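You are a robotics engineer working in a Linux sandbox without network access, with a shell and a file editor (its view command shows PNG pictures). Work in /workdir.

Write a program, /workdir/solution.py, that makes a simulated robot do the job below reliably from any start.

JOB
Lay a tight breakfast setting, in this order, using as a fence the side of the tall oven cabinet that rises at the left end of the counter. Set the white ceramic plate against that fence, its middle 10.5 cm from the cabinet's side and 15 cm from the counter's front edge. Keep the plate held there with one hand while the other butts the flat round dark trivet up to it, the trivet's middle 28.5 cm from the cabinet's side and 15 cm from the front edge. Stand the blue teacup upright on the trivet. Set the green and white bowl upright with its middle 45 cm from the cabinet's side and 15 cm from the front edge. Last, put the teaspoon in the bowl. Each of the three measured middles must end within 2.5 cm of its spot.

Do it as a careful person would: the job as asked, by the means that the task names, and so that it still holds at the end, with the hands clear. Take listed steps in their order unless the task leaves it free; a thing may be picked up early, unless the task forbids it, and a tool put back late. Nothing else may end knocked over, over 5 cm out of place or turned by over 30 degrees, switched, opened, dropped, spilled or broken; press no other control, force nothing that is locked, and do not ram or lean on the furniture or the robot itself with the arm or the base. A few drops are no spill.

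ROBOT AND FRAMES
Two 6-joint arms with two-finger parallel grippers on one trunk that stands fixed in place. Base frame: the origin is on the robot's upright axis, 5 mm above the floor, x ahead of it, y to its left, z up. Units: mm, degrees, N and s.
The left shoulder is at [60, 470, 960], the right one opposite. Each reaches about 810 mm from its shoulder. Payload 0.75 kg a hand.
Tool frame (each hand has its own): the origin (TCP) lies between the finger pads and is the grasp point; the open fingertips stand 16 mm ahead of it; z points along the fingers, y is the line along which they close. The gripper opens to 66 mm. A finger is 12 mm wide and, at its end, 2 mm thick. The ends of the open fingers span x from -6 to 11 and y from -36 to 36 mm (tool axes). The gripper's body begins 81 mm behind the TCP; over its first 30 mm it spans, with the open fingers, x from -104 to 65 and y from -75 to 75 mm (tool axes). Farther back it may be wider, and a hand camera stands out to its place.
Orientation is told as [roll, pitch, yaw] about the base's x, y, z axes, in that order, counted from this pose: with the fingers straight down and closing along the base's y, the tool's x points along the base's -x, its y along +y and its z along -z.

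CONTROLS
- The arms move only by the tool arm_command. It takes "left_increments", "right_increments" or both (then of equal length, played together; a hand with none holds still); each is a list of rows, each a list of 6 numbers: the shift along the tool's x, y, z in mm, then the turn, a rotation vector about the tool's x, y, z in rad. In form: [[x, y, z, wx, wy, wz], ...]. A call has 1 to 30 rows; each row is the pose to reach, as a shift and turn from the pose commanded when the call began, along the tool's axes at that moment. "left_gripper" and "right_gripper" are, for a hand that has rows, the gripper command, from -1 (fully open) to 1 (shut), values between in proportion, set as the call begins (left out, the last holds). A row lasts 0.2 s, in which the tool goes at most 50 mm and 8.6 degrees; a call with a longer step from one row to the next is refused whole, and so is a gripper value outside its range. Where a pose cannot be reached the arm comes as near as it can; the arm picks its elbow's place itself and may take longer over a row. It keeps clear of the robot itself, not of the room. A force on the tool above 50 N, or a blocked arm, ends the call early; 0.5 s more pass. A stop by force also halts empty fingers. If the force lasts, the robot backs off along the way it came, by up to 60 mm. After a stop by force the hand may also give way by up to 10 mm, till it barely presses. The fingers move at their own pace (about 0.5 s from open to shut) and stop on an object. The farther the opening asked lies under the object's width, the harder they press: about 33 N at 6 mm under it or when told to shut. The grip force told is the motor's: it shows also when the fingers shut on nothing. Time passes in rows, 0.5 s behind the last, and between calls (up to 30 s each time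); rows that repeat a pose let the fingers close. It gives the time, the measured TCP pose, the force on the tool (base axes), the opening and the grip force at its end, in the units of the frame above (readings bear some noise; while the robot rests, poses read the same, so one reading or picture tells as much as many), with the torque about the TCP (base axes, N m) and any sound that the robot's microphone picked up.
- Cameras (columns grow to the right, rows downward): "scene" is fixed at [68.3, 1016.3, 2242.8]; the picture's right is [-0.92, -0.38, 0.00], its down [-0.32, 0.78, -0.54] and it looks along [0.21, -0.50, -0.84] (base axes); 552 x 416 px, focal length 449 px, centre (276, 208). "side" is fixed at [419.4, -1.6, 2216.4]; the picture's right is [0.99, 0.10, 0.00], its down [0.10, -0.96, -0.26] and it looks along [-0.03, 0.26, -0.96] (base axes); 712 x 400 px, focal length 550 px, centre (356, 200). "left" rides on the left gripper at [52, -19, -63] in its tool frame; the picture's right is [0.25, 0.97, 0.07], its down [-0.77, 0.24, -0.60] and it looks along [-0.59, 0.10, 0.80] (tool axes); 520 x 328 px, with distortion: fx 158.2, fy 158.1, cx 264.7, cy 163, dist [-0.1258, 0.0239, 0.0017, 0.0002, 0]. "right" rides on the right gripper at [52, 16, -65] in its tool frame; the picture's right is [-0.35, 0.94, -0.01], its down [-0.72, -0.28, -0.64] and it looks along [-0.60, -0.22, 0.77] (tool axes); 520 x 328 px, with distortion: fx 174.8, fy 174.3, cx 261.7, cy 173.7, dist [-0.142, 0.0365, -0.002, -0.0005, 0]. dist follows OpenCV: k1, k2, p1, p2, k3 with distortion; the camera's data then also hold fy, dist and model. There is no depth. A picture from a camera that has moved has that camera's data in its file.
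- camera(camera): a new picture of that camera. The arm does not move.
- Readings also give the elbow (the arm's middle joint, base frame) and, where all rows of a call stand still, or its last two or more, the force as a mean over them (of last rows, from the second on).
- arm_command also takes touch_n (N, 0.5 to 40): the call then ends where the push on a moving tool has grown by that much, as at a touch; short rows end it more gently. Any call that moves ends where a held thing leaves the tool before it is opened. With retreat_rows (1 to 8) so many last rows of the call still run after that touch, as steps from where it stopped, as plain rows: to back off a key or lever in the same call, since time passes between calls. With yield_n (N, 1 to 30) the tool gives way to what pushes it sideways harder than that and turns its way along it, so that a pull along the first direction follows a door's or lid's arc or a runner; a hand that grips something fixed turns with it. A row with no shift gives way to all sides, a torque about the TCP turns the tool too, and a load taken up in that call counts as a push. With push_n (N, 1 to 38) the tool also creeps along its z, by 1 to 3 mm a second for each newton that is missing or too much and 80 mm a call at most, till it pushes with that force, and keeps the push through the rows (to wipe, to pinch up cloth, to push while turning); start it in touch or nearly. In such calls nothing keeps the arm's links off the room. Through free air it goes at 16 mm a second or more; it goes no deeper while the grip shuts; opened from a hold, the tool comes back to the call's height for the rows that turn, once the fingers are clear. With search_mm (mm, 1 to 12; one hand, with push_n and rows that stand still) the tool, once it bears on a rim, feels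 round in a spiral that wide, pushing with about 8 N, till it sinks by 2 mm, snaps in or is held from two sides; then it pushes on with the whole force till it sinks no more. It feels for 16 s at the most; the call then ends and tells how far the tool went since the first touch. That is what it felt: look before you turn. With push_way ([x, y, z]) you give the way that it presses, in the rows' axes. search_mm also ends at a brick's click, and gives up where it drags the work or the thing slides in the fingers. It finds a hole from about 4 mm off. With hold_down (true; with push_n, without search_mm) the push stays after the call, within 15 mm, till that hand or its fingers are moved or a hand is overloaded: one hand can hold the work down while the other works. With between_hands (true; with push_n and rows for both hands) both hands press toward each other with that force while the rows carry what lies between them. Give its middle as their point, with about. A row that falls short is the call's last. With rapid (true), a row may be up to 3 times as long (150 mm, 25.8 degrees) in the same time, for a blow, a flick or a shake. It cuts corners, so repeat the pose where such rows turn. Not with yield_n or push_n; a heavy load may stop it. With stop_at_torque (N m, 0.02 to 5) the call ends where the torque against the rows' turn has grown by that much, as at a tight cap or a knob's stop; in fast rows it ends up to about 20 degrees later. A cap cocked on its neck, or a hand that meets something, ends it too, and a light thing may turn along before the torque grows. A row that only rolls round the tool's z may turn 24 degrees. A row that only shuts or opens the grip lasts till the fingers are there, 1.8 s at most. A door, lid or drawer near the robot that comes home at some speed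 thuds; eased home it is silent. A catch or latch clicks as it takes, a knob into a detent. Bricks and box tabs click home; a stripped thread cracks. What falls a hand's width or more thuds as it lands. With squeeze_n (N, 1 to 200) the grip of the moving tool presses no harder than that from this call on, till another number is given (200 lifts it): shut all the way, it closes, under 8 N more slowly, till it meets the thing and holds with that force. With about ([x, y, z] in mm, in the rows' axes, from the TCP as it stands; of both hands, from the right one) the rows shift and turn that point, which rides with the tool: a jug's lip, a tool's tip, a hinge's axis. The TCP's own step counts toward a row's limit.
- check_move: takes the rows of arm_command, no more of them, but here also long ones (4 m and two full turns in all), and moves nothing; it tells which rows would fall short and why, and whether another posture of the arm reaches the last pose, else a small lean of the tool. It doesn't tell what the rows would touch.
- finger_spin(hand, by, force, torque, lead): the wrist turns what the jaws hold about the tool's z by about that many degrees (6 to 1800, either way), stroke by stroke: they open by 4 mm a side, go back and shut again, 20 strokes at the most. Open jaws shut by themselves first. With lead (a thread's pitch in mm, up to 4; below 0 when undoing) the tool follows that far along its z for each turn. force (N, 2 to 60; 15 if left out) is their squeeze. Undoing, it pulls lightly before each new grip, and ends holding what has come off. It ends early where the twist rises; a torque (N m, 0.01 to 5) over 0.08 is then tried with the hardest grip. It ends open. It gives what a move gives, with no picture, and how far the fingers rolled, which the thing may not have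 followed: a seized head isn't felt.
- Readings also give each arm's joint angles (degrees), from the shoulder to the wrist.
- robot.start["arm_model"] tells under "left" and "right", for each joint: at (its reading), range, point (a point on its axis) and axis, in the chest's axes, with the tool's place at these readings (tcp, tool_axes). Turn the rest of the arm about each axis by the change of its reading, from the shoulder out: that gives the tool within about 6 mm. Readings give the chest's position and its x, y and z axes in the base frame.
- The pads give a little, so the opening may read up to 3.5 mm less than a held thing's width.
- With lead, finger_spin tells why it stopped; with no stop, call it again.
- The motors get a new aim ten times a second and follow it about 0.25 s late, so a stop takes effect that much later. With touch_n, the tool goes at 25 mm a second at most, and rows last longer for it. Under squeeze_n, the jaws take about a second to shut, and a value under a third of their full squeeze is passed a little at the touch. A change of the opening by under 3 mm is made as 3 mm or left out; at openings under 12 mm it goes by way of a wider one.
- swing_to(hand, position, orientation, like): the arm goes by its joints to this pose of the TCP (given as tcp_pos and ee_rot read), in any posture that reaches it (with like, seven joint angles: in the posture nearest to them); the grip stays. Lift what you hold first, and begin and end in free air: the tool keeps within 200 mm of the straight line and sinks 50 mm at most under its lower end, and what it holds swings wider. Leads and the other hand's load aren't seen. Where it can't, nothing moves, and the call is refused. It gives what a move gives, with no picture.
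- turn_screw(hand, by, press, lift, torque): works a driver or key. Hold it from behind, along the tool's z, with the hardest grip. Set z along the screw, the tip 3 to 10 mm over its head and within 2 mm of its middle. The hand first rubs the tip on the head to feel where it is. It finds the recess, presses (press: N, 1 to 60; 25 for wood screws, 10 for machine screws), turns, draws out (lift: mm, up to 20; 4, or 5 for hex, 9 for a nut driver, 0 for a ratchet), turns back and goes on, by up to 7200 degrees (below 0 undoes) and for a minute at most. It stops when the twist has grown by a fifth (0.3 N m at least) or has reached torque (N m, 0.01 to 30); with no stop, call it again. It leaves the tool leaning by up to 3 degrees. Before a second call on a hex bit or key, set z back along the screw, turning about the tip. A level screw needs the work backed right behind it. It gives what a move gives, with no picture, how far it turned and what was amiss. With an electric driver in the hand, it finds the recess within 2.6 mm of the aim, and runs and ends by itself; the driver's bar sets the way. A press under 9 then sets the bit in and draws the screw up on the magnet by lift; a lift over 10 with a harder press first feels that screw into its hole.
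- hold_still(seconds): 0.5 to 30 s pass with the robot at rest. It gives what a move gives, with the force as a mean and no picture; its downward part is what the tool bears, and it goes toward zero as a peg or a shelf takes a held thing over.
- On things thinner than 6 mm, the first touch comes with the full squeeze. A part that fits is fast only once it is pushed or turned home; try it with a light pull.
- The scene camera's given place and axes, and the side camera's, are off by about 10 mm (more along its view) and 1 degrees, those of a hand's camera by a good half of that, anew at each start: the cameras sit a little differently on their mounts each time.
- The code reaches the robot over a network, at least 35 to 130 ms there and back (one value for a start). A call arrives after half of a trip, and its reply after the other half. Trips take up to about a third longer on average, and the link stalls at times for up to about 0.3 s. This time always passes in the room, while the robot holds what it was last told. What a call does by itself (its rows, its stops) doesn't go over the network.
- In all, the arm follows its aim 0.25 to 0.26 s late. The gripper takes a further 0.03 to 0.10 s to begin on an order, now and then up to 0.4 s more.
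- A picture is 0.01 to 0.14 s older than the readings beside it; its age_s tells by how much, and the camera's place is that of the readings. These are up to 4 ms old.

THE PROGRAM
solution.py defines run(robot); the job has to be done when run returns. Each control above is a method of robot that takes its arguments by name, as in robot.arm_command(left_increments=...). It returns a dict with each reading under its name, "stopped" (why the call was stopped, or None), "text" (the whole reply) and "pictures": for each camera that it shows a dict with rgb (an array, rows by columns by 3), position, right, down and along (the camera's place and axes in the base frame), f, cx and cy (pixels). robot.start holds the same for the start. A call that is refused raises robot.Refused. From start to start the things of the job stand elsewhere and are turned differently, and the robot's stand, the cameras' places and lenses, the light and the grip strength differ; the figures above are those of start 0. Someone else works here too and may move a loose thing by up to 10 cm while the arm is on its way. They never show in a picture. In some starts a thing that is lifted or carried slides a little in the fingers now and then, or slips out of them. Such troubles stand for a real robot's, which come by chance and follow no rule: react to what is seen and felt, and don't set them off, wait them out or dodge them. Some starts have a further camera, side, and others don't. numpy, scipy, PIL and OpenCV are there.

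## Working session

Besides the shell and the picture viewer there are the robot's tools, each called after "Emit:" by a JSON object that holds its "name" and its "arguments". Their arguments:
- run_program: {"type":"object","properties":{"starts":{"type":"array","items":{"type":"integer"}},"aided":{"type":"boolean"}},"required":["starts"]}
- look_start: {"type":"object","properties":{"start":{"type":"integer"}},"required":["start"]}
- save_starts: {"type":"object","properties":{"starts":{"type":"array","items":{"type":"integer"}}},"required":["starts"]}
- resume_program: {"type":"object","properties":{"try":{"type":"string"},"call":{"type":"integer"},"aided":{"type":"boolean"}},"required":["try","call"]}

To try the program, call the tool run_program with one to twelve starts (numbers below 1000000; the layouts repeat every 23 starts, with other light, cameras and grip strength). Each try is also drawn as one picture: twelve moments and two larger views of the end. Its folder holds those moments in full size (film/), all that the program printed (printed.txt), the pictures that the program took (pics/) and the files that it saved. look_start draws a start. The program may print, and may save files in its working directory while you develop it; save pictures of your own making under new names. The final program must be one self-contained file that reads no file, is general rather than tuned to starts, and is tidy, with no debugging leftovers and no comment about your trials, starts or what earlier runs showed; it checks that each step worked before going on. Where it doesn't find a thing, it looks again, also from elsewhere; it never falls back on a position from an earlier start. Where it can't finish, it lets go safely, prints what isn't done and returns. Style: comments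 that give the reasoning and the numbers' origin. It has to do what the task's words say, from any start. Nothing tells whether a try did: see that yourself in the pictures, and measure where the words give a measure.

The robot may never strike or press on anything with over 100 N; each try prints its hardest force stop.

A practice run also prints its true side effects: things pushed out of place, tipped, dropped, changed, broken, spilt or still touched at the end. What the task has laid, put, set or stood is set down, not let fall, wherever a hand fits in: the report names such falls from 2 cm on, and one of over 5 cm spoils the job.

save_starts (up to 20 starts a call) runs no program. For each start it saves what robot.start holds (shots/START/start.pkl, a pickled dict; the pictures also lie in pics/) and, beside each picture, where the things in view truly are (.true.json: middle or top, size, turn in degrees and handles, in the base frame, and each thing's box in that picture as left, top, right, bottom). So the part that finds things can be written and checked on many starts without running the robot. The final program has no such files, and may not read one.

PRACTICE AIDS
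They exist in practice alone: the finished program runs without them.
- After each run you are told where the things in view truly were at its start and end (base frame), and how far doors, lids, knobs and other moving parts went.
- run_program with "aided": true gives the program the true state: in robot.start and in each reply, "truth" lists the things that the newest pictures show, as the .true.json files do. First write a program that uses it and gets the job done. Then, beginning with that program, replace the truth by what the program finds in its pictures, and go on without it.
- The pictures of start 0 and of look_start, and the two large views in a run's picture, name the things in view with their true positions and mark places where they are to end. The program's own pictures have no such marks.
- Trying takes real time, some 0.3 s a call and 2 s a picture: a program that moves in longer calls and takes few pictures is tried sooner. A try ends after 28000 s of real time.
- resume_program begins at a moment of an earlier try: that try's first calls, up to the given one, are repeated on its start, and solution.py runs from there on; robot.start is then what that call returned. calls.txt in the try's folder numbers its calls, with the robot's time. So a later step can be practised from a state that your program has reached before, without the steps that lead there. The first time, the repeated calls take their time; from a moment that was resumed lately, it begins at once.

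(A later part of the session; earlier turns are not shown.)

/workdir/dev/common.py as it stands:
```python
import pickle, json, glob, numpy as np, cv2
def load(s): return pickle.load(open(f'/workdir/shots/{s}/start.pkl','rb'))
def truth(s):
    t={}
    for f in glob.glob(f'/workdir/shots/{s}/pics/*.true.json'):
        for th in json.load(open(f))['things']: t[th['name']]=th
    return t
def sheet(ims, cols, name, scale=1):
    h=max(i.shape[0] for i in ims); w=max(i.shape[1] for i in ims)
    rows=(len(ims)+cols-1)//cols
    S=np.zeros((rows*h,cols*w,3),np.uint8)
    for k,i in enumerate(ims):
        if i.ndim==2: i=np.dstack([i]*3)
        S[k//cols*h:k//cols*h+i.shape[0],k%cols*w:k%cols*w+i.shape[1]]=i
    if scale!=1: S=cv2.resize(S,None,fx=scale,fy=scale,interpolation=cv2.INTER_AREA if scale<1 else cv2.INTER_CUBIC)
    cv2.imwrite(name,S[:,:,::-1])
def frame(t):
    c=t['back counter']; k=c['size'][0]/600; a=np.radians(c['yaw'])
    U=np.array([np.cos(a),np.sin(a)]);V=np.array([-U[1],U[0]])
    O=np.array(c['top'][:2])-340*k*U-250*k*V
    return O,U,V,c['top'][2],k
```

View /workdir/dev/v/a.png

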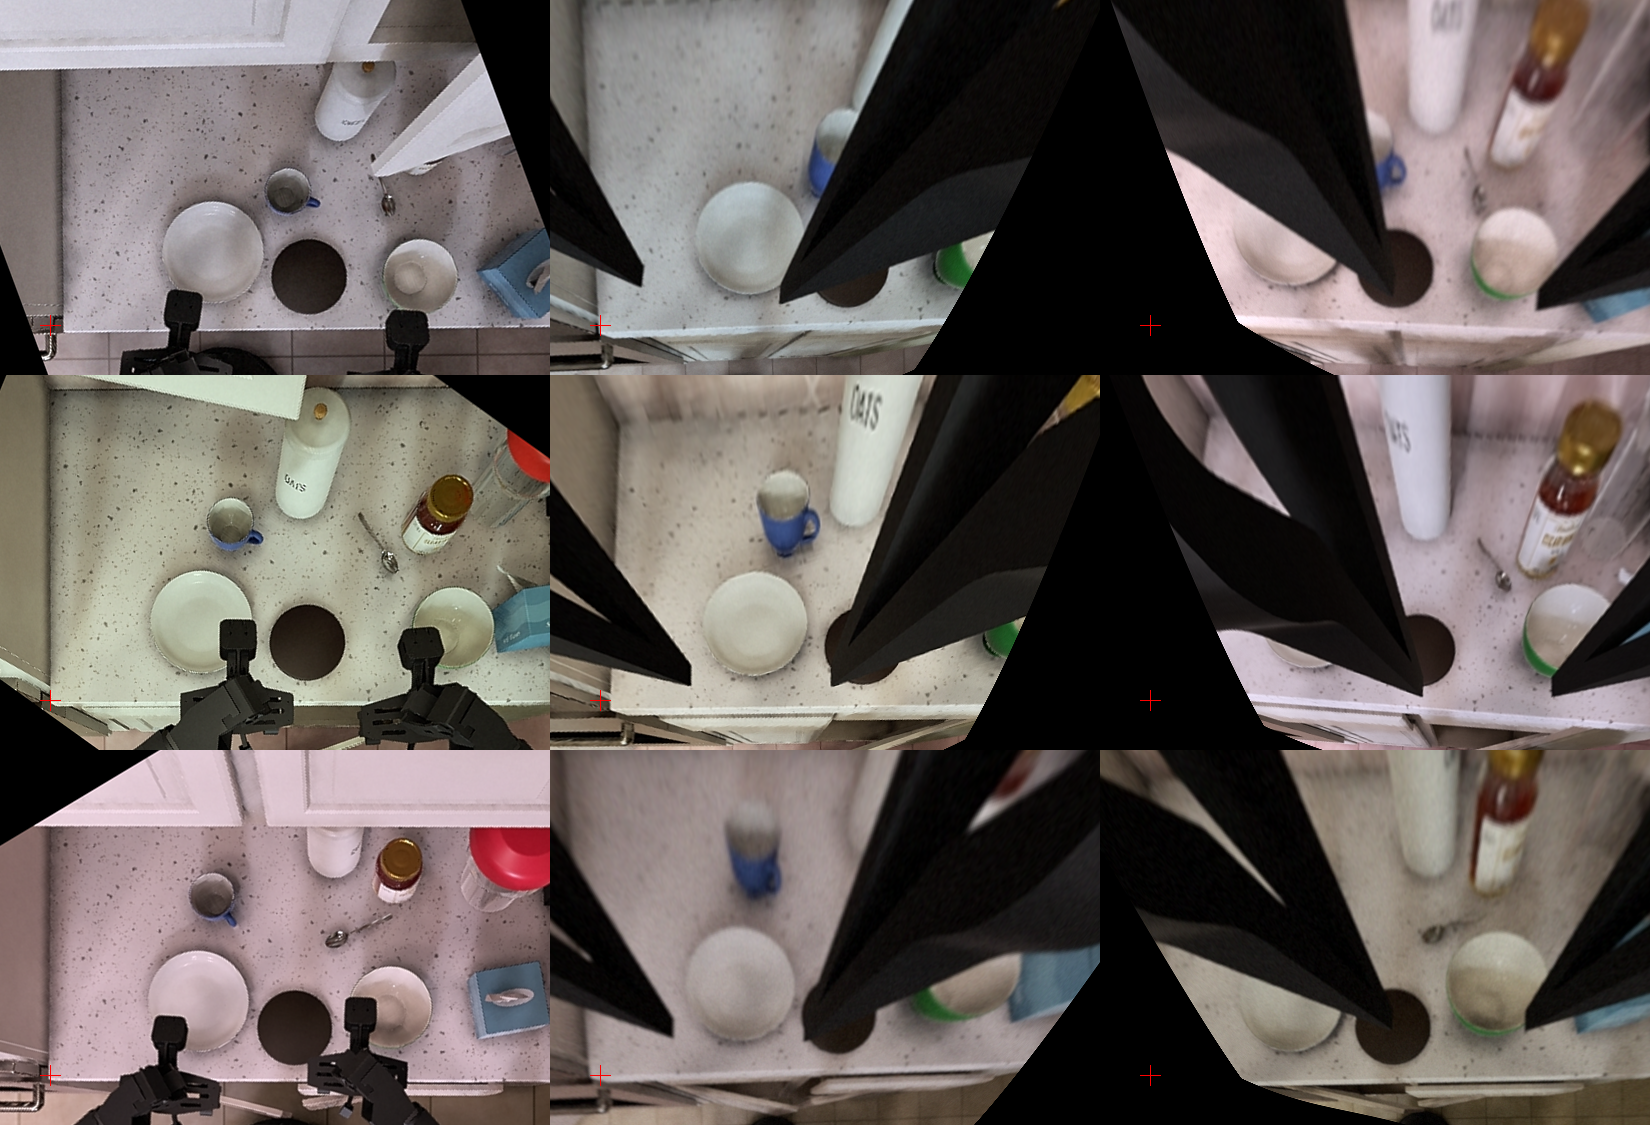

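```bash
cd /workdir/dev; cat > xlib.py <<'E'
import numpy as np, pickle
from scipy.spatial.transform import Rotation as Ro
DOWN=np.diag([-1.,1,-1])
np.set_printoptions(precision=1,suppress=True,linewidth=200)
def att(az,tilt,roll=0):
    # fingers lean by tilt toward azimuth az; roll about the fingers
    return Ro.from_euler('ZYZ',[az,-tilt,roll],degrees=True).as_matrix()@DOWN
class X:
    def __init__(s,robot):
        s.r=robot;s.last=robot.start;s.log=[];s.T={}
        s.upd(robot.start)
        for c,p in robot.start['pictures'].items(): s.log.append(('start',c,p,{k:v for k,v in robot.start.items() if k!='pictures'}))
        s.cmd={h:s.pose(h) for h in('left','right')}
    def upd(s,r):
        if 'left_tcp_pos' in r: s.last=r
        tr=r.get('truth')
        if tr:
            for t in (tr['things'] if isinstance(tr,dict) else tr): s.T[t['name']]=t
    def pose(s,h): return np.array(s.last[h+'_tcp_pos']),Ro.from_euler('xyz',s.last[h+'_ee_rot'],degrees=True).as_matrix()@DOWN
    def frame(s):
        c=s.T['back counter']; k=c['size'][0]/600; a=np.radians(c['yaw'])
        U=np.array([np.cos(a),np.sin(a),0]);V=np.array([-U[1],U[0],0])
        return np.array(c['top'])-340*k*U-250*k*V,U,V
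    def go(s,h,p,R=None,step=35,grip=None,tag='',hold=0,rel=False,**kw):
        p0,R0=s.pose(h) if rel else s.cmd[h];p=np.array(p,float)
        if R is None:R=R0
        d=R0.T@(p-p0);w=Ro.from_matrix(R0.T@R).as_rotvec()
        n=int(max(1,np.ceil(np.linalg.norm(d)/step),np.ceil(np.linalg.norm(w)/0.13)))
        rows=[list(np.r_[d,w]*(i+1)/n) for i in range(n)];rows+=[rows[-1]]*hold
        a={h+'_increments':rows,**kw}
        if grip is not None:a[h+'_gripper']=grip
        r=s.r.arm_command(**a);s.upd(r)
        q,Q=s.pose(h)
        pc,Rc=s.cmd[h]
        s.cmd[h]=(q,Q) if r['stopped'] else (pc+Rc@d,Rc@Ro.from_rotvec(w).as_matrix())
        print(tag,h,'t',r['time'],'at',q,'err',q-p,np.degrees(Ro.from_matrix(Q@R.T).as_rotvec()),'F',r[h+'_force'],'open',r[h+'_opening'],r[h+'_finger_force'],'J',np.round(r[h+'_joint angles']),r['stopped'] or '')
        return r
    def snap(s,tag,*cams):
        for c in cams:
            r=s.r.camera(camera=c);s.upd(r)
            s.log.append((tag,c,r['pictures'][c],{**{k:v for k,v in s.last.items() if k!='pictures'},'T':dict(s.T)}))
        return r
    def save(s): pickle.dump(s.log,open('log.pkl','wb'))
E
cat > e1.py <<'E'
def run(robot):
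    x=X(robot)
    try:
        O,U,V=x.frame();Z=np.array([0,0,1.])
        W=lambda u,v,z:O+u*U+v*V+z*Z
        h='right'
        r=x.go(h,W(560,60,170),att(20,0));print(r['text'],list(r),list(r['pictures']))
        r=x.snap('a',h);print(r['text'],list(r))
        x.go(h,W(560,130,130),att(20,20));x.snap('b',h)
        x.go(h,W(450,130,130),att(40,30));x.snap('c',h)
        x.go(h,W(380,130,120),att(50,45));x.snap('d',h)
        x.go(h,W(620,230,100),att(20,20));x.snap('e',h)
        x.go(h,W(620,230,100),att(20,20,80));x.snap('f',h)
        x.go(h,W(620,230,100),att(20,20,0));x.snap('g',h)
        c=np.array(x.T['round trivet']['centre']);print('trivet',c)
        x.go(h,c+[0,0,100],att(40,20),grip=1);x.snap('h',h)
        x.go(h,c+[0,0,50],att(40,20));x.snap('i',h)
        for z in range(44,0,-6):
            x.go(h,c+[0,0,z],hold=2)
        x.snap('j',h,'scene')
        x.go(h,c+[0,0,2]+20*V,step=5,hold=2);x.snap('k',h);print(x.T['round trivet'])
        x.go(h,c+[0,0,2]+40*V,step=5,hold=2);x.snap('k',h);print(x.T['round trivet'])
        x.go(h,c+[0,0,2]-10*V,step=5,hold=2);x.snap('k',h);print(x.T['round trivet'])
        x.go(h,c+[0,0,60])
        r=x.go(h,c+[0,0,0],step=4,touch_n=4);print(r['text'])
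        x.go(h,c+[0,0,60])
        r=x.go(h,c+[0,0,0],step=4,touch_n=8)
        r=x.go(h,x.cmd[h][0]+40*V,step=4,push_n=8);print(r['text']);x.snap('l',h);print(x.T['round trivet'])
        x.go(h,c+[0,0,100],rel=True)
        print(robot.check_move(right_increments=[[-200,0,0,0,0,0],[-300,0,0,0,0,0]]))
    finally: x.save()
E
cat xlib.py e1.py > ../solution.py
```

```text
(no output)
```

Emit:
{"name": "run_program", "arguments": {"starts": [4], "aided": true}}

```text
start 4: the program ran to its end; ended at 43 s after 42 calls; force stops 0; side effects: none; picture: runs/004_start4/film.png
truly, at the start (base frame, mm): side plate middle [490.0, 63.0, 918.0], turned -84.0 degrees; back counter top [594.0, 34.0, 908.0], turned -84.0 degrees; round trivet middle [461.0, -129.0, 913.0], turned -84.0 degrees; teacup middle [611.0, -80.0, 939.0], turned -104.0 degrees; cereal bowl middle [477.0, -329.0, 940.0], turned -81.0 degrees; teaspoon middle [657.0, -257.0, 915.0], turned -158.0 degrees; oven temperature dial middle [288.0, 468.0, 936.0], turned to 0.0 degrees (shut 0.0, open 280.0)
truly, at the end (base frame, mm): side plate middle [490.0, 63.0, 918.0], turned -84.0 degrees; back counter top [594.0, 34.0, 908.0], turned -84.0 degrees; round trivet middle [461.0, -132.0, 913.0], turned -85.0 degrees; teacup middle [611.0, -80.0, 939.0], turned -104.0 degrees; cereal bowl middle [477.0, -329.0, 940.0], turned -81.0 degrees; teaspoon middle [657.0, -257.0, 915.0], turned -158.0 degrees; lid middle [723.0, -316.0, 1026.0], turned -55.0 degrees; honey jar middle [723.0, -316.0, 969.0], turned -55.0 degrees; canister middle [786.0, -162.0, 1006.0], turned -78.0 degrees; second back drawer middle [596.0, -338.0, 761.0], slid to 0.0 (shut 0.0, open 380.0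); lid middle [786.0, -162.0, 1111.0], turned -78.0 degrees; first back drawer middle [547.0, 117.0, 761.0], slid to 0.0 (shut 0.0, open 380.0); tissue box middle [500.0, -540.0, 983.0], turned -44.0 degrees; oven temperature dial middle [288.0, 468.0, 936.0], turned to 0.0 degrees (shut 0.0, open 280.0)
truly, parts that move: oven temperature dial turns from 0 (shut) to 280 (open) degrees: 0 at the start, 0 to 0 on the way, 0 at the end; second back drawer slides from 0 (shut) to 380 (open) mm: 0 at the start, 0 to 0 on the way, 0 at the end; first back drawer slides from 0 (shut) to 380 (open) mm: 0 at the start, 0 to 0 on the way, 0 at the end
s stretched; short by 113.0 mm and 0.0 degrees; no clear posture reaches the last pose from here)', 'right hand would fall short': 'row 1, 2 (row 1: the arm is stretched; short by 113.0 mm and 0.0 degrees; no clear posture reaches the last pose from here)', 'truth': [{'name': 'side plate', 'centre': [490.0, 63.0, 918.0], 'size': [200.0, 197.0, 20.0], 'yaw': -84.0, 'tilt': 0, 'foot_top_z': [908.0, 928.0]}, {'name': 'back counter', 'top': [594.0, 34.0, 908.0], 'size': [600.0, 440.0], 'yaw': -84.0}, {'name': 'round trivet', 'centre': [461.0, -132.0, 913.0], 'size': [150.0, 150.0, 10.0], 'yaw': -85.0, 'tilt': 0, 'foot_top_z': [907.0, 919.0]}, {'name': 'teacup', 'centre': [611.0, -80.0, 939.0], 'size': [112.0, 86.0, 62.0], 'yaw': -104.0, 'tilt': 0, 'foot_top_z': [908.0, 970.0], 'handles': [[598.0, -131.0, 949.0]]}, {'name': 'cereal bowl', 'centre': [477.0, -329.0, 940.0], 'size': [141.0, 139.0, 64.0], 'yaw': -81.0, 'tilt': 0, 'foot_top_z': [908.0, 972.0]}, {'name': 'teaspoon', 'centre': [657.0, -257.0, 915.0], 'size': [131.0, 27.0, 13.0], 'yaw': -158.0, 'tilt': 0, 'foot_top_z': [908.0, 922.0], 'handles': [[674.0, -250.0, 915.0]]}, {'name':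 'lid', 'centre': [723.0, -316.0, 1026.0], 'size': [71.0, 71.0, 14.0], 'yaw': -55.0, 'tilt': 0, 'foot_top_z': [1019.0, 1033.0]}, {'name': 'honey jar', 'centre': [723.0, -316.0, 969.0], 'size': [84.0, 84.0, 121.0], 'yaw': -55.0, 'tilt': 0, 'foot_top_z': [908.0, 1029.0]}, {'name': 'canister', 'centre': [786.0, -162.0, 1006.0], 'size': [98.0, 98.0, 195.0], 'yaw': -78.0, 'tilt': 0, 'foot_top_z': [908.0, 1103.0]}, {'name': 'second back drawer', 'centre': [596.0, -338.0, 761.0], 'handles': [[414.0, -358.0, 718.0]], 'moves': 'slides', 'axis': [-0.99, -0.11, 0.0], 'now': 0.0, 'shut_open': [0.0, 380.0]}, {'name': 'lid', 'centre': [786.0, -162.0, 1111.0], 'size': [103.0, 103.0, 41.0], 'yaw': -78.0, 'tilt': 0, 'foot_top_z': [1090.0, 1131.0], 'handles': [[786.0, -162.0, 1127.0]]}, {'name': 'first back drawer', 'centre': [547.0, 117.0, 761.0], 'handles': [[364.0, 97.0, 718.0]], 'moves': 'slides', 'axis': [-0.99, -0.11, 0.0], 'now': 0.0, 'shut_open': [0.0, 380.0]}, {'name': 'tissue box', 'centre': [500.0, -540.0, 983.0], 'size': [127.0, 122.0, 149.0], 'yaw': -44.0, 'tilt': 0, 'foot_top_z': [908.0, 1057.0]}, {'name': 'oven temperature dial', 'centre': [288.0, 468.0, 936.0], 'handles': [[280.0, 467.0, 936.0]], 'moves': 'turns', 'axis': [0.99, 0.11, 0.0], 'pivot': [297.0, 469.0, 936.0], 'now': 0.0, 'shut_open': [0.0, 280.0]}], 'pictures': {}}
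```

```bash
cd /workdir; ls runs/004_start4 runs/004_start4/pics | head -50; grep -v '^left_\|^chest' runs/004_start4/printed.txt | cut -c1-260
```

```text
runs/004_start4:
calls.txt
film
film.png
log.pkl
pics
printed.txt
solution.py

runs/004_start4/pics:
000_left.json
000_left.png
000_right.json
000_right.png
000_scene.json
000_scene.png
000_side.json
000_side.png
002_right.json
002_right.png
004_right.json
004_right.png
006_right.json
006_right.png
009_right.json
009_right.png
011_right.json
011_right.png
014_right.json
014_right.png
016_right.json
016_right.png
018_right.json
018_right.png
021_right.json
021_right.png
031_right.json
031_right.png
032_scene.json
032_scene.png
034_right.json
034_right.png
036_right.json
036_right.png
039_right.json
039_right.png
046_right.json
046_right.png
 right t 1.9 at [ 425.8 -207.7 1079.2] err [-2.2 -3.   1.2] [ 0.1  0.4 -0. ] F [-16.0, -11.1, -8.5] open 65.9 0.1 J [ 36.  20.   0.  60.   0. 101.  16.] 
time: 1.9
right_tcp_pos: [425.8, -207.7, 1079.2]
right_ee_rot: [0.2, 0.4, 20.0]
right_force: [-16.0, -11.1, -8.5]
right_ft_torque: [-0.28, 0.26, -0.08]
right_opening: 65.9
right_finger_force: 0.1
right_joint angles: [35.5, 19.6, 0.0, 59.6, 0.4, 101.2, 15.5]
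right_elbow: [188.0, -378.8, 1223.0]
right joints allow a turn about the tool's z of: [160.0, -190.0]
taken ['stopped', 'text', 'taken', 'truth', 'pictures']
 right t 3.2 at [ 497.7 -195.5 1023.3] err [  0.    1.8 -14.7] [-0.8  2.   0.2] F [17.5, 13.4, 4.9] open 65.9 0.2 J [34. 20.  0. 72. -4. 71. 14.] 
 right t 4.7 at [ 485.3  -91.2 1036.6] err [-0.9 -3.3 -1.4] [-0.3  0.6 -0.6] F [-15.3, -12.7, -4.7] open 65.9 0.0 J [42. 23.  0. 67. -1. 60.  3.] 
 right t 6.0 at [ 480.3  -21.4 1035.3] err [ 1.5 -3.1  7.3] [-0.2  0.  -0.4] F [2.2, 2.2, 6.9] open 65.9 0.1 J [46. 24.  0. 72.  4. 39. -6.] 
 right t 8.2 at [ 601.8 -246.4 1007.1] err [-1.6  0.2 -0.9] [0.4 0.1 0.2] F [-22.9, -9.7, -7.8] open 65.9 0.1 J [23. 34.  0. 52. -0. 74.  2.] 
 right t 11.2 at [ 603.3 -246.5 1008.1] err [-0.1  0.1  0.1] [ 0.5  0.3 -0.3] F [-3.1, -1.3, 1.4] open 65.9 0.0 J [ 22.  35.   0.  50.  -0.  75. -77.] 
 right t 14.1 at [ 603.2 -246.6 1006.3] err [-0.2 -0.  -1.7] [0.3 0.3 0.2] F [-3.2, -1.6, 0.0] open 65.9 0.1 J [22. 35.  0. 51. -0. 75.  2.] 
trivet [ 461. -129.  913.]
 right t 16.0 at [ 464.8 -128.4  999.2] err [  3.8   0.6 -13.8] [-0.9  1.4 -0.3] F [16.5, 14.4, 0.3] open 0.0 16.6 J [40. 22.  0. 73.  0. 66.  1.] 
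 right t 17.1 at [ 461.2 -129.9  961.1] err [ 0.2 -0.9 -1.9] [-0.4  0.8 -0.2] F [8.1, 7.8, 4.7] open 0.0 16.3 J [40. 22.  0. 81.  0. 58.  0.] 
 right t 18.4 at [ 460.6 -129.7  956.4] err [-0.4 -0.7 -0.6] [-0.2  0.6 -0.2] F [6.1, 4.5, 5.5] open 0.0 16.5 J [40. 22.  0. 82.  0. 57.  0.] 
 right t 19.6 at [ 461.1 -129.3  954.1] err [ 0.1 -0.3  3.1] [ 0.   0.3 -0.2] F [4.6, 3.3, 4.7] open 0.0 17.0 J [40. 22.  0. 82.  0. 56.  0.] 
 right t 20.8 at [ 460.8 -129.5  950.1] err [-0.2 -0.5  5.1] [ 0.1  0.1 -0.2] F [3.0, 3.0, 6.5] open 0.0 16.9 J [40. 22.  0. 83.  0. 55.  0.] 
 right t 22.0 at [ 461.2 -129.2  945. ] err [ 0.2 -0.2  6. ] [ 0.2  0.  -0.1] F [1.7, 1.9, 5.7] open 0.0 17.1 J [40. 22.  0. 84.  0. 54.  0.] 
 right t 23.1 at [ 462.  -128.7  939.4] err [1.  0.3 6.4] [ 0.2  0.  -0.1] F [2.0, 2.3, 6.4] open 0.0 17.3 J [40. 23.  0. 84.  0. 53.  0.] 
 right t 24.3 at [ 462.2 -128.6  939.1] err [ 1.2  0.4 12.1] [ 0.6 -0.4 -0.1] F [2.9, 2.7, 16.9] open 0.0 17.5 J [40. 23.  0. 84.  0. 52.  0.] 
 right t 25.5 at [ 462.2 -128.7  939. ] err [ 1.2  0.3 18. ] [ 0.9 -0.8 -0.1] F [-0.4, 0.7, 20.5] open 0.0 16.9 J [40. 22.  0. 85. -0. 52.  1.] 
 right t 26.7 at [ 462.8 -127.9  938.8] err [ 1.8  1.1 23.8] [ 1.3 -1.4 -0.2] F [0.1, -2.0, 24.5] open 0.0 16.3 J [40. 22.  0. 86. -0. 50.  1.] 
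 right t 28.9 at [ 475.4 -120.9  938.8] err [-5.5  6.  23.8] [ 1.6 -1.4  0.2] F [-22.5, -13.5, 13.6] open 0.0 17.3 J [40. 25.  0. 82.  1. 52. -1.] 
{'name': 'round trivet', 'centre': [474.0, -121.0, 913.0], 'size': [150.0, 150.0, 10.0], 'yaw': -83.0, 'tilt': 0, 'foot_top_z': [907.0, 919.0]}
 right t 31.0 at [ 493.8 -116.   938.8] err [-7.   8.8 23.8] [ 1.8 -1.2  0.4] F [-24.1, -11.9, 13.7] open 0.0 17.2 J [39. 28.  0. 76.  1. 54. -2.] 
{'name': 'round trivet', 'centre': [492.0, -116.0, 913.0], 'size': [150.0, 150.0, 10.0], 'yaw': -83.0, 'tilt': 0, 'foot_top_z': [907.0, 919.0]}
 right t 34.3 at [ 466.5 -129.6  939.4] err [15.4  0.4 24.4] [ 1.9 -3.1 -0.7] F [22.5, 11.9, 17.7] open 0.0 16.9 J [40. 22.  0. 87. -1. 48.  1.] 
{'name': 'round trivet', 'centre': [467.0, -130.0, 913.0], 'size': [150.0, 150.0, 10.0], 'yaw': -85.0, 'tilt': 0, 'foot_top_z': [907.0, 919.0]}
 right t 35.4 at [ 459.2 -129.3  968. ] err [-1.8 -0.3 -5. ] [-0.4  0.5 -0.3] F [-8.5, -7.7, -5.3] open 0.0 16.4 J [41. 21.  0. 80. -0. 59.  1.] 
 right t 36.6 at [ 459.1 -129.3  967.6] err [-1.9 -0.3 54.6] [-0.4  0.5 -0.2] F [-10.5, -8.8, -5.7] open 0.0 16.8 J [41. 21.  0. 80. -0. 59.  1.] stopped in row 3 (right hand): the force on the tool changed by as much as was asked; the commanded pose now lies 
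time: 36.6
right_tcp_pos: [459.1, -129.3, 967.6]
right_ee_rot: [0.0, -19.4, 39.8]
right_force: [-10.5, -8.8, -5.7]
right_ft_torque: [0.21, -0.39, -0.01]
right_opening: 0.0
right_finger_force: 16.8
right_joint angles: [40.6, 21.4, 0.0, 80.4, -0.3, 58.9, 0.9]
right_elbow: [185.1, -363.2, 1218.0]
right joints allow a turn about the tool's z of: [170.0, -170.0]
stopped in row 3 (right hand): the force on the tool changed by as much as was asked; the commanded pose now lies on the row's line, as far along as the tool got
 right t 37.4 at [ 460.9 -128.6  975. ] err [-0.1  0.4  2. ] [ 0.1 -0.1 -0. ] F [-11.5, -9.3, -5.2] open 0.0 16.5 J [40. 21.  0. 79. -0. 60.  1.] 
 right t 38.6 at [ 460.9 -128.7  973.8] err [-0.1  0.3 60.8] [ 0.1 -0.   0. ] F [-9.2, -7.8, -5.7] open 0.0 17.1 J [40. 21.  0. 79. -0. 60.  1.] stopped in row 3 (right hand): the force on the tool changed by as much as was asked; the commanded pose now lies o
 right t 41.4 at [ 509.1 -116.   944.4] err [  8.4   8.5 -29.4] [ 0.3 -0.4  0. ] F [-17.1, -12.1, -4.1] open 0.0 17.0 J [38. 32.  0. 68.  1. 60. -2.] 
time: 41.4
right_tcp_pos: [509.1, -116.0, 944.4]
right_ee_rot: [0.1, -20.0, 39.8]
right_force: [-17.1, -12.1, -4.1]
right_ft_torque: [0.19, -0.4, 0.02]
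right_opening: 0.0
right_finger_force: 17.0
right_joint angles: [38.0, 31.7, 0.0, 68.3, 0.9, 60.1, -2.2]
right_elbow: [224.3, -341.9, 1183.9]
right joints allow a turn about the tool's z of: [170.0, -170.0]
{'name': 'round trivet', 'centre': [461.0, -132.0, 913.0], 'size': [150.0, 150.0, 10.0], 'yaw': -85.0, 'tilt': 0, 'foot_top_z': [907.0, 919.0]}
 right t 42.7 at [ 467.7 -128.1  998.1] err [  6.7   0.9 -14.9] [-0.6  1.   0.1] F [15.9, 12.4, 1.8] open 0.0 16.8 J [40. 22.  0. 73.  0. 66.  0.] 
{'stopped': None, 'text': 'right hand would fall short: row 1, 2 (row 1: the arm is stretched; short by 113.0 mm and 0.0 degrees; no clear posture reaches the last pose from here)', 'right hand would fall short': 'row 1, 2 (row 1: the arm is stretched; short b
```

View /workdir/runs/004_start4/film.png

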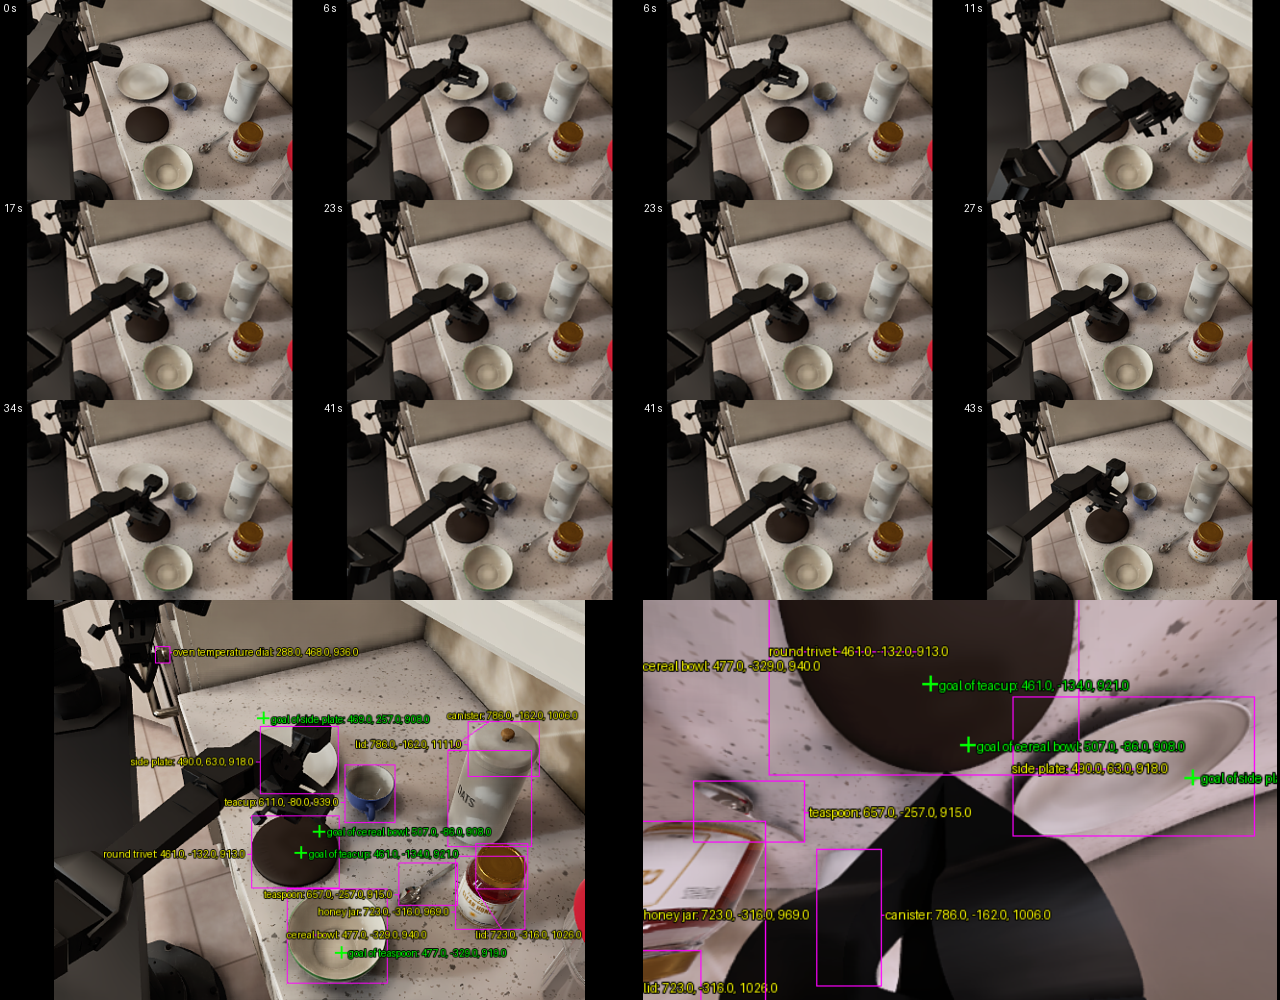

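```bash
cd /workdir/dev; cat >> xlib.py <<'E'
L1,L2,L3=np.hypot(300,60),300.,199.8
def ik(h,p,R,flip=False):
    S=np.array([60,470. if h=='left' else -470,960]);w=p-L3*R[:,2]-S
    a=np.arctan2(w[1],w[0]);r=np.hypot(*w[:2]);d=np.linalg.norm(w)
    up=np.arctan2(r,w[2])-np.arccos(np.clip((L1**2+d*d-L2**2)/(2*L1*d),-1,1))
    el=np.pi-np.arccos(np.clip((L1**2+L2**2-d*d)/(2*L1*L2),-1,1))
    F=Ro.from_euler('ZY',[a,up+el]).as_matrix()
    e=Ro.from_matrix(F.T@R).as_euler('ZYZ')
    return np.degrees([a,up,el,*e])
def lag(x,h,tag=''):
    q=ik(h,*x.pose(h));print('    ',tag,'q',q,'lag',np.round(ik(h,*x.cmd[h])-q,2).tolist())
E
cat > e2.py <<'E'
def run(robot):
    x=X(robot)
    try:
        O,U,V=x.frame();Z=np.array([0,0,1.])
        W=lambda u,v,z:O+u*U+v*V+z*Z
        h='right'
        lag(x,h)
        A=att(30,25)
        x.go(h,W(560,60,150),A);lag(x,h)
        x.go(h,W(560,60,150),A,hold=5,tag='hold');lag(x,h)
        x.upd(robot.hold_still(seconds=3));lag(x,h,'still')
        for step in (40,6):
          for p in [W(500,200,150),W(560,60,150),W(560,60,250),W(560,60,120),W(420,60,120),W(560,60,120)]:
            x.go(h,p,A,step=step);lag(x,h)
            x.go(h,p,A,hold=5,tag='hold');lag(x,h)
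        x.go(h,W(660,0,200),A)
        h='left'
        c=np.array(x.T['side plate']['centre']);c[2]=O[2]
        az=np.degrees(np.arctan2(V[1],V[0]))
        A=att(az,45,-90)
        g=c-95*V+Z*19
        x.go(h,g-A[:,2]*60+Z*80,A);lag(x,h);x.snap('p0',h,'scene')
        x.go(h,g-V*50+Z*25,A,grip=0.1,hold=3);lag(x,h);x.snap('p1',h,'scene')
    finally: x.save()
E
cat xlib.py e2.py > ../solution.py
```

```text
(no output)
```

Emit:
{"name": "run_program", "arguments": {"starts": [13], "aided": true}}

```text
start 13: the program ran to its end; ended at 76 s after 34 calls; force stops 0; side effects: none; picture: runs/005_start13/film.png
truly, at the start (base frame, mm): side plate middle [507.0, 111.0, 927.0], turned -84.0 degrees; back counter top [611.0, 81.0, 917.0], turned -84.0 degrees; round trivet middle [475.0, -80.0, 922.0], turned -84.0 degrees; teacup middle [657.0, -63.0, 948.0], turned 4.0 degrees; cereal bowl middle [467.0, -275.0, 953.0], turned 93.0 degrees; teaspoon middle [597.0, -189.0, 924.0], turned -79.0 degrees; oven temperature dial middle [310.0, 519.0, 945.0], turned to 0.0 degrees (shut 0.0, open 280.0); tissue box middle [579.0, -459.0, 976.0], turned -44.0 degrees
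truly, at the end (base frame, mm): side plate middle [507.0, 111.0, 927.0], turned -84.0 degrees; back counter top [611.0, 81.0, 917.0], turned -84.0 degrees; round trivet middle [475.0, -80.0, 922.0], turned -84.0 degrees; teacup middle [657.0, -63.0, 948.0], turned 4.0 degrees; cereal bowl middle [467.0, -275.0, 953.0], turned 93.0 degrees; teaspoon middle [597.0, -189.0, 924.0], turned -79.0 degrees; first back drawer middle [564.0, 165.0, 770.0], slid to 0.0 (shut 0.0, open 380.0); tissue box middle [579.0, -459.0, 976.0], turned -44.0 degrees; lid middle [744.0, -242.0, 1034.0], turned -95.0 degrees; honey jar middle [744.0, -242.0, 977.0], turned -95.0 degrees; second back drawer middle [608.0, -291.0, 770.0], slid to 0.0 (shut 0.0, open 380.0); oven temperature dial middle [310.0, 519.0, 945.0], turned to 0.0 degrees (shut 0.0, open 280.0)
truly, parts that move: oven temperature dial turns from 0 (shut) to 280 (open) degrees: 0 at the start, 0 to 0 on the way, 0 at the end; second back drawer slides from 0 (shut) to 380 (open) mm: 0 at the start, 0 to 0 on the way, 0 at the end; first back drawer slides from 0 (shut) to 380 (open) mm: 0 at the start, 0 to 0 on the way, 0 at the end
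1] err [-28.6 -17.6   0.1] [ 0.2  0.  -0. ] F [-15.2, -11.7, -16.1] open 66.0 0.1 J [42.  7.  0. 64. -5. 84. 11.] 
      q [41.6 18.1 52.9 -4.8 84.3 11.1] lag [-0.75, 8.03, -11.33, 0.19, 3.36, -1.05]
hold right t 47.6 at [ 416.6 -175.2 1167.5] err [-28.4 -17.5   0.5] [ 0.2  0.  -0. ] F [-14.6, -12.6, -15.5] open 66.0 0.0 J [42.  7.  0. 64. -5. 84. 11.] 
      q [41.6 18.2 52.7 -4.8 84.4 11.1] lag [-0.74, 7.95, -11.15, 0.19, 3.26, -1.03]
 right t 52.6 at [ 419.5 -172.3 1030.9] err [-25.5 -14.6  -6.1] [-0.4  0.9  0. ] F [13.0, 10.7, 5.6] open 66.0 0.0 J [42.  6.  0. 92. -5. 59. 13.] 
      q [41.6 17.  80.5 -5.4 59.  13.4] lag [-0.7, 4.84, -7.38, 0.09, 1.52, -0.88]
hold right t 54.4 at [ 419.5 -172.3 1030.7] err [-25.5 -14.6  -6.3] [-0.4  0.8  0. ] F [11.9, 10.4, 6.7] open 66.0 0.0 J [42.  6.  0. 92. -5. 59. 13.] 
      q [41.6 16.9 80.6 -5.4 58.8 13.4] lag [-0.71, 4.89, -7.51, 0.13, 1.69, -0.92]
 right t 59.8 at [ 402.5  -37.4 1036.5] err [-27.9 -19.   -0.5] [0.  0.1 0. ] F [-12.9, -20.1, -9.4] open 66.0 0.1 J [ 55.  24.   0.  65. -11.  69.  27.] 
      q [ 55.3  34.8  54.  -11.   68.8  27.3] lag [-1.33, 8.0, -13.19, 0.72, 4.81, -2.34]
hold right t 61.5 at [ 402.7  -37.  1036.5] err [-27.7 -18.6  -0.5] [-0.   0.1 -0. ] F [-12.4, -20.0, -8.8] open 66.0 0.0 J [ 55.  24.   0.  65. -11.  69.  27.] 
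      q [ 55.4  34.9  53.8 -11.2  68.9  27.3] lag [-1.37, 7.87, -12.97, 0.83, 4.67, -2.41]
 right t 66.9 at [ 418.6 -169.9 1026.5] err [-26.4 -12.2 -10.5] [-0.7  1.1 -0. ] F [13.9, 13.5, 5.1] open 66.0 0.2 J [42.  6.  0. 92. -6. 59. 14.] 
      q [42.  17.5 80.7 -5.7 58.8 14. ] lag [-1.12, 4.36, -7.52, 0.47, 1.75, -1.52]
hold right t 68.7 at [ 418.5 -170.1 1026.5] err [-26.5 -12.4 -10.5] [-0.7  1.1 -0. ] F [14.2, 14.0, 5.5] open 66.0 0.1 J [42.  6.  0. 92. -6. 59. 14.] 
      q [42.  17.4 80.7 -5.7 58.8 14. ] lag [-1.11, 4.4, -7.57, 0.46, 1.77, -1.51]
 right t 70.3 at [ 371.5 -276.2 1113.9] err [-24.3 -12.8  -3.1] [0.1 0.4 0. ] F [11.1, 7.6, 7.8] open 66.0 0.0 J [ 32. -14.   0.  98.  -1.  71.   2.] 
 left t 73.4 at [ 370.3   99.5 1054.1] err [-0.   2.9 -4.3] [0.9 0.5 0.6] F [-5.8, 14.8, -5.0] open 66.0 0.0 J [ 66.  13.   0.  84. -45.  73.  -7.] 
      q [-66.2  24.7  73.3  44.8  72.9   7.3] lag [-0.13, -0.32, -0.19, 0.18, -0.65, -0.01]
 left t 75.3 at [367.3  96.1 963.9] err [4.5 0.3 2.9] [ 0.3 -0.2  0.4] F [1.9, -3.6, 6.5] open 30.0 0.1 J [ 67.  18.   0.  96. -50.  62.   6.] 
      q [-66.9  29.4  84.5  50.4  62.   -6.5] lag [-0.45, -0.33, 1.02, 0.08, -0.64, -0.75]
```

```bash
cd /workdir; sed 's/ open.*\] / /' runs/005_start13/printed.txt | cut -c1-140 | head -38; cd dev; python3 -c "
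from common import *
L=pickle.load(open('../runs/005_start13/log.pkl','rb'))
sheet([l[2]['rgb'] for l in L[4:]],2,'v/a.png')"
```

```text
      q [ 49.5  18.2  47.5  -0.2 115.   49.5] lag [0.0, 0.0, 0.0, 0.0, 0.0, 0.0]
 right t 1.8 at [ 443.4 -160.  1073.7] err [-1.6 -2.3  6.7] [ 0.2 -0.4 -0.1] F [2.8, 2.0, 7.5] 
      q [40.9 20.8 67.7 -5.1 66.5 12. ] lag [0.04, 0.85, -0.02, 0.11, -0.34, -0.04]
hold right t 3.5 at [ 444.  -159.8 1072.8] err [-1.  -2.1  5.8] [ 0.5 -0.4 -0.1] F [1.4, 2.8, 6.0] 
      q [40.7 20.8 67.9 -4.8 66.2 11.8] lag [0.18, 0.83, -0.2, -0.2, 0.02, 0.12]
     still q [40.7 20.8 68.  -4.8 66.  11.9] lag [0.15, 0.82, -0.34, -0.18, 0.17, 0.07]
 right t 9.0 at [ 551.3  -98.2 1075.2] err [-26.7 -14.9   8.2] [ 0.8 -0.7 -0.1] F [-1.2, 0.5, 4.1] 
      q [38.2 59.4  2.9 -3.3 91.9  7.5] lag [-0.44, 3.44, -2.89, 0.05, 0.46, -0.63]
hold right t 10.8 at [ 551.2  -98.2 1073.2] err [-26.8 -14.9   6.2] [ 0.6 -0.6 -0.2] F [-0.9, -1.4, 2.3] 
      q [38.2 58.8  4.6 -3.4 91.   7.6] lag [-0.48, 4.14, -4.64, 0.13, 1.29, -0.73]
 right t 12.5 at [ 423.  -172.3 1055.3] err [-22.  -14.6 -11.7] [-0.9  1.3 -0. ] F [15.0, 11.2, 6.8] 
      q [41.3 17.4 75.1 -5.  64.6 12.6] lag [-0.4, 4.15, -7.37, 0.04, 1.58, -0.64]
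hold right t 14.3 at [ 422.4 -172.6 1056. ] err [-22.6 -14.9 -11. ] [-0.7  1.2  0. ] F [15.9, 12.2, 6.2] 
      q [41.3 17.2 75.3 -5.  64.4 12.5] lag [-0.39, 4.42, -7.63, -0.02, 1.8, -0.6]
 right t 15.5 at [ 417.7 -176.5 1164.9] err [-27.3 -18.8  -2.1] [ 0.2  0.  -0.1] F [-14.3, -11.2, -15.1] 
      q [41.4 18.  53.5 -4.7 83.8 11. ] lag [-0.5, 8.15, -11.93, 0.14, 3.86, -0.95]
hold right t 17.3 at [ 417.6 -176.2 1165.7] err [-27.4 -18.5  -1.3] [ 0.2  0.  -0.1] F [-15.7, -11.9, -16.2] 
      q [41.4 18.1 53.3 -4.7 84.  11.1] lag [-0.55, 8.06, -11.66, 0.15, 3.66, -0.98]
 right t 18.6 at [ 419.5 -173.4 1031.1] err [-25.5 -15.7  -5.9] [-0.4  0.9 -0.1] F [12.3, 9.5, 5.2] 
      q [41.5 16.8 80.7 -5.4 59.  13.4] lag [-0.6, 4.98, -7.52, 0.09, 1.52, -0.88]
hold right t 20.4 at [ 419.6 -173.6 1030.3] err [-25.4 -15.9  -6.7] [-0.4  0.8 -0.1] F [10.2, 8.5, 3.8] 
      q [41.5 16.8 80.9 -5.4 58.7 13.4] lag [-0.57, 5.02, -7.76, 0.12, 1.81, -0.89]
 right t 21.8 at [ 401.4  -38.4 1038. ] err [-29. -20.   1.] [0.  0.1 0. ] F [-11.9, -19.3, -9.0] 
      q [ 55.4  34.5  54.2 -11.1  68.9  27.3] lag [-1.37, 8.33, -13.42, 0.73, 4.7, -2.37]
hold right t 23.6 at [ 401.8  -37.4 1038. ] err [-28.6 -19.    1. ] [0.  0.1 0. ] F [-12.9, -19.9, -8.5] 
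      q [ 55.4  34.7  53.8 -11.1  69.   27.3] lag [-1.4, 8.09, -13.04, 0.73, 4.56, -2.37]
 right t 24.9 at [ 419.6 -168.5 1025.8] err [-25.4 -10.8 -11.2] [-0.8  0.9 -0.1] F [13.2, 13.4, 5.1] 
      q [42.1 17.8 80.4 -5.9 58.7 14.2] lag [-1.24, 4.07, -7.3, 0.67, 1.89, -1.73]
hold right t 26.7 at [ 419.2 -169.3 1024.7] err [-25.8 -11.6 -12.3] [-0.7  1.1 -0. ] F [13.2, 14.4, 5.8] 
      q [42.  17.7 80.7 -5.7 58.5 14. ] lag [-1.13, 4.15, -7.6, 0.49, 2.03, -1.56]
 right t 32.5 at [ 549.7  -98.2 1070.3] err [-28.3 -14.9   3.3] [ 0.3 -0.  -0.1] F [-15.2, -10.5, -7.4] 
      q [38.3 58.2  6.2 -3.3 90.6  7.6] lag [-0.53, 4.69, -6.16, 0.03, 1.66, -0.75]
hold right t 34.2 at [ 550.2  -97.9 1073.7] err [-27.8 -14.6   6.7] [ 0.7 -0.5 -0. ] F [1.2, 1.4, 4.4] 
      q [38.3 58.   6.  -3.3 90.4  7.6] lag [-0.52, 4.9, -6.04, 0.01, 1.95, -0.71]
 right t 40.1 at [ 419.9 -172.4 1056.9] err [-25.1 -14.7 -10.1] [-0.7  1.2  0. ] F [15.9, 12.7, 6.4] 
      q [41.6 16.8 75.6 -5.1 64.5 12.8] lag [-0.66, 4.76, -7.91, 0.09, 1.71, -0.89]
hold right t 41.9 at [ 419.6 -172.7 1056.8] err [-25.4 -15.  -10.2] [-0.7  1.1  0. ] F [13.7, 10.9, 5.7] 
      q [41.6 16.7 75.8 -5.1 64.3 12.8] lag [-0.67, 4.9, -8.13, 0.12, 1.89, -0.92]
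```

View /workdir/dev/v/a.png

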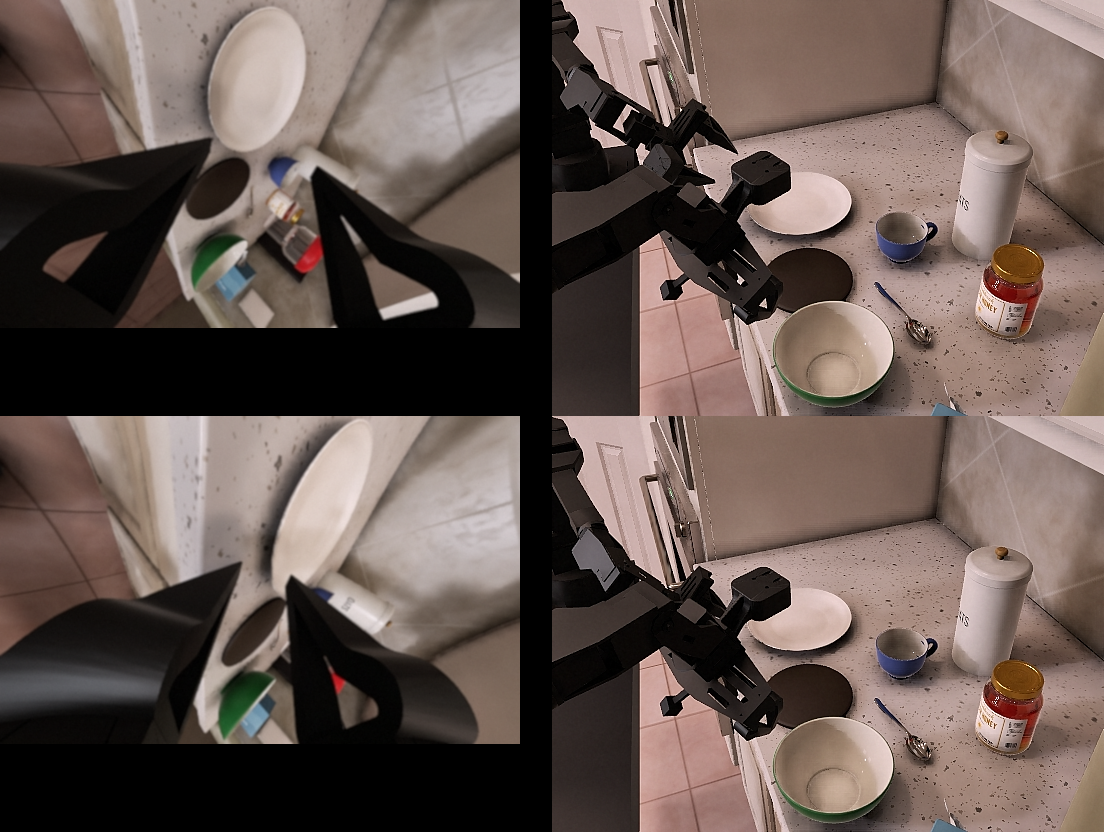

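```bash
cd /workdir/dev; python3 - <<'E'
s=open('xlib.py').read()
s=s.replace("rows=[list(np.r_[d,w]*(i+1)/n) for i in range(n)]","n=min(28,int(n*1.5)+2);rows=[list(np.r_[d,w]*(lambda t:t*t*(3-2*t))((i+1)/n)) for i in range(n)]")
s=s.replace("        r=s.r.arm_command(**a);s.upd(r)","        before=s.pose(h);r=s.r.arm_command(**a);s.upd(r)")
s=s.replace("        print(tag,h,'t'","        s.moves.append((h,before,s.cmd[h],(q,Q),r[h+'_force'],r[h+'_ft_torque'],r[h+'_joint angles'],r['stopped']))\n        if r['stopped'] or np.linalg.norm(q-p)>18 or s.verbose: print(tag,h,'t'")
s=s.replace("s.log=[];","s.log=[];s.moves=[];s.verbose=False;")
s=s.replace("def save(s): ","def save(s): pickle.dump(s.moves,open('moves.pkl','wb'));")
open('xlib.py','w').write(s)
E
cat > e3.py <<'E'
def run(robot):
    x=X(robot)
    try:
        O,U,V=x.frame();Z=np.array([0,0,1.])
        W=lambda u,v,z:O+u*U+v*V+z*Z
        def park(h):
            sg=1 if h=='left' else -1
            x.go(h,[175,sg*250,1150],att(-sg*55,0),tag='park')
        for h,sg in(('left',1),('right',-1)):
            p,R=x.pose(h)
            if sg*p[1]>330:
                if p[2]<1000: p=np.array([185,p[1],1000]);x.go(h,p,tag='up')
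                p=np.array([150 if sg*p[1]>560 else 190,p[1],p[2]]);x.go(h,p,tag='back')
                x.go(h,[p[0],p[1],1130],att(-sg*80,0),tag='turn')
                if sg*p[1]>500: x.go(h,[175,sg*470,1130],tag='pass')
            park(h)
        x.snap('park','scene','side','left','right')
        T=np.array(x.T['round trivet']['centre']);T[2]=O[2]
        for h,sg in(('left',1),('right',-1)):
            S=np.array([60,sg*470,960.]);n=0
            for off in ([-50,290,170],[0,110,170],[0,-110,170]):
                p=T+off
                if (p[1]>0)!=(sg>0): continue
                a=np.degrees(np.arctan2(*(p-S)[[1,0]]))
                for t in range(0,60,5):
                    R=att(a,t)@Ro.from_euler('z',a,degrees=True).as_matrix()
                    q=ik(h,p,R)
                    if q[2]>30 and q[4]<118: break
                x.go(h,p,R,tag='look');x.snap('look',h);n+=1
            if n: park(h)
    finally: x.save()
E
cat xlib.py e3.py > ../solution.py
```

```text
(no output)
```

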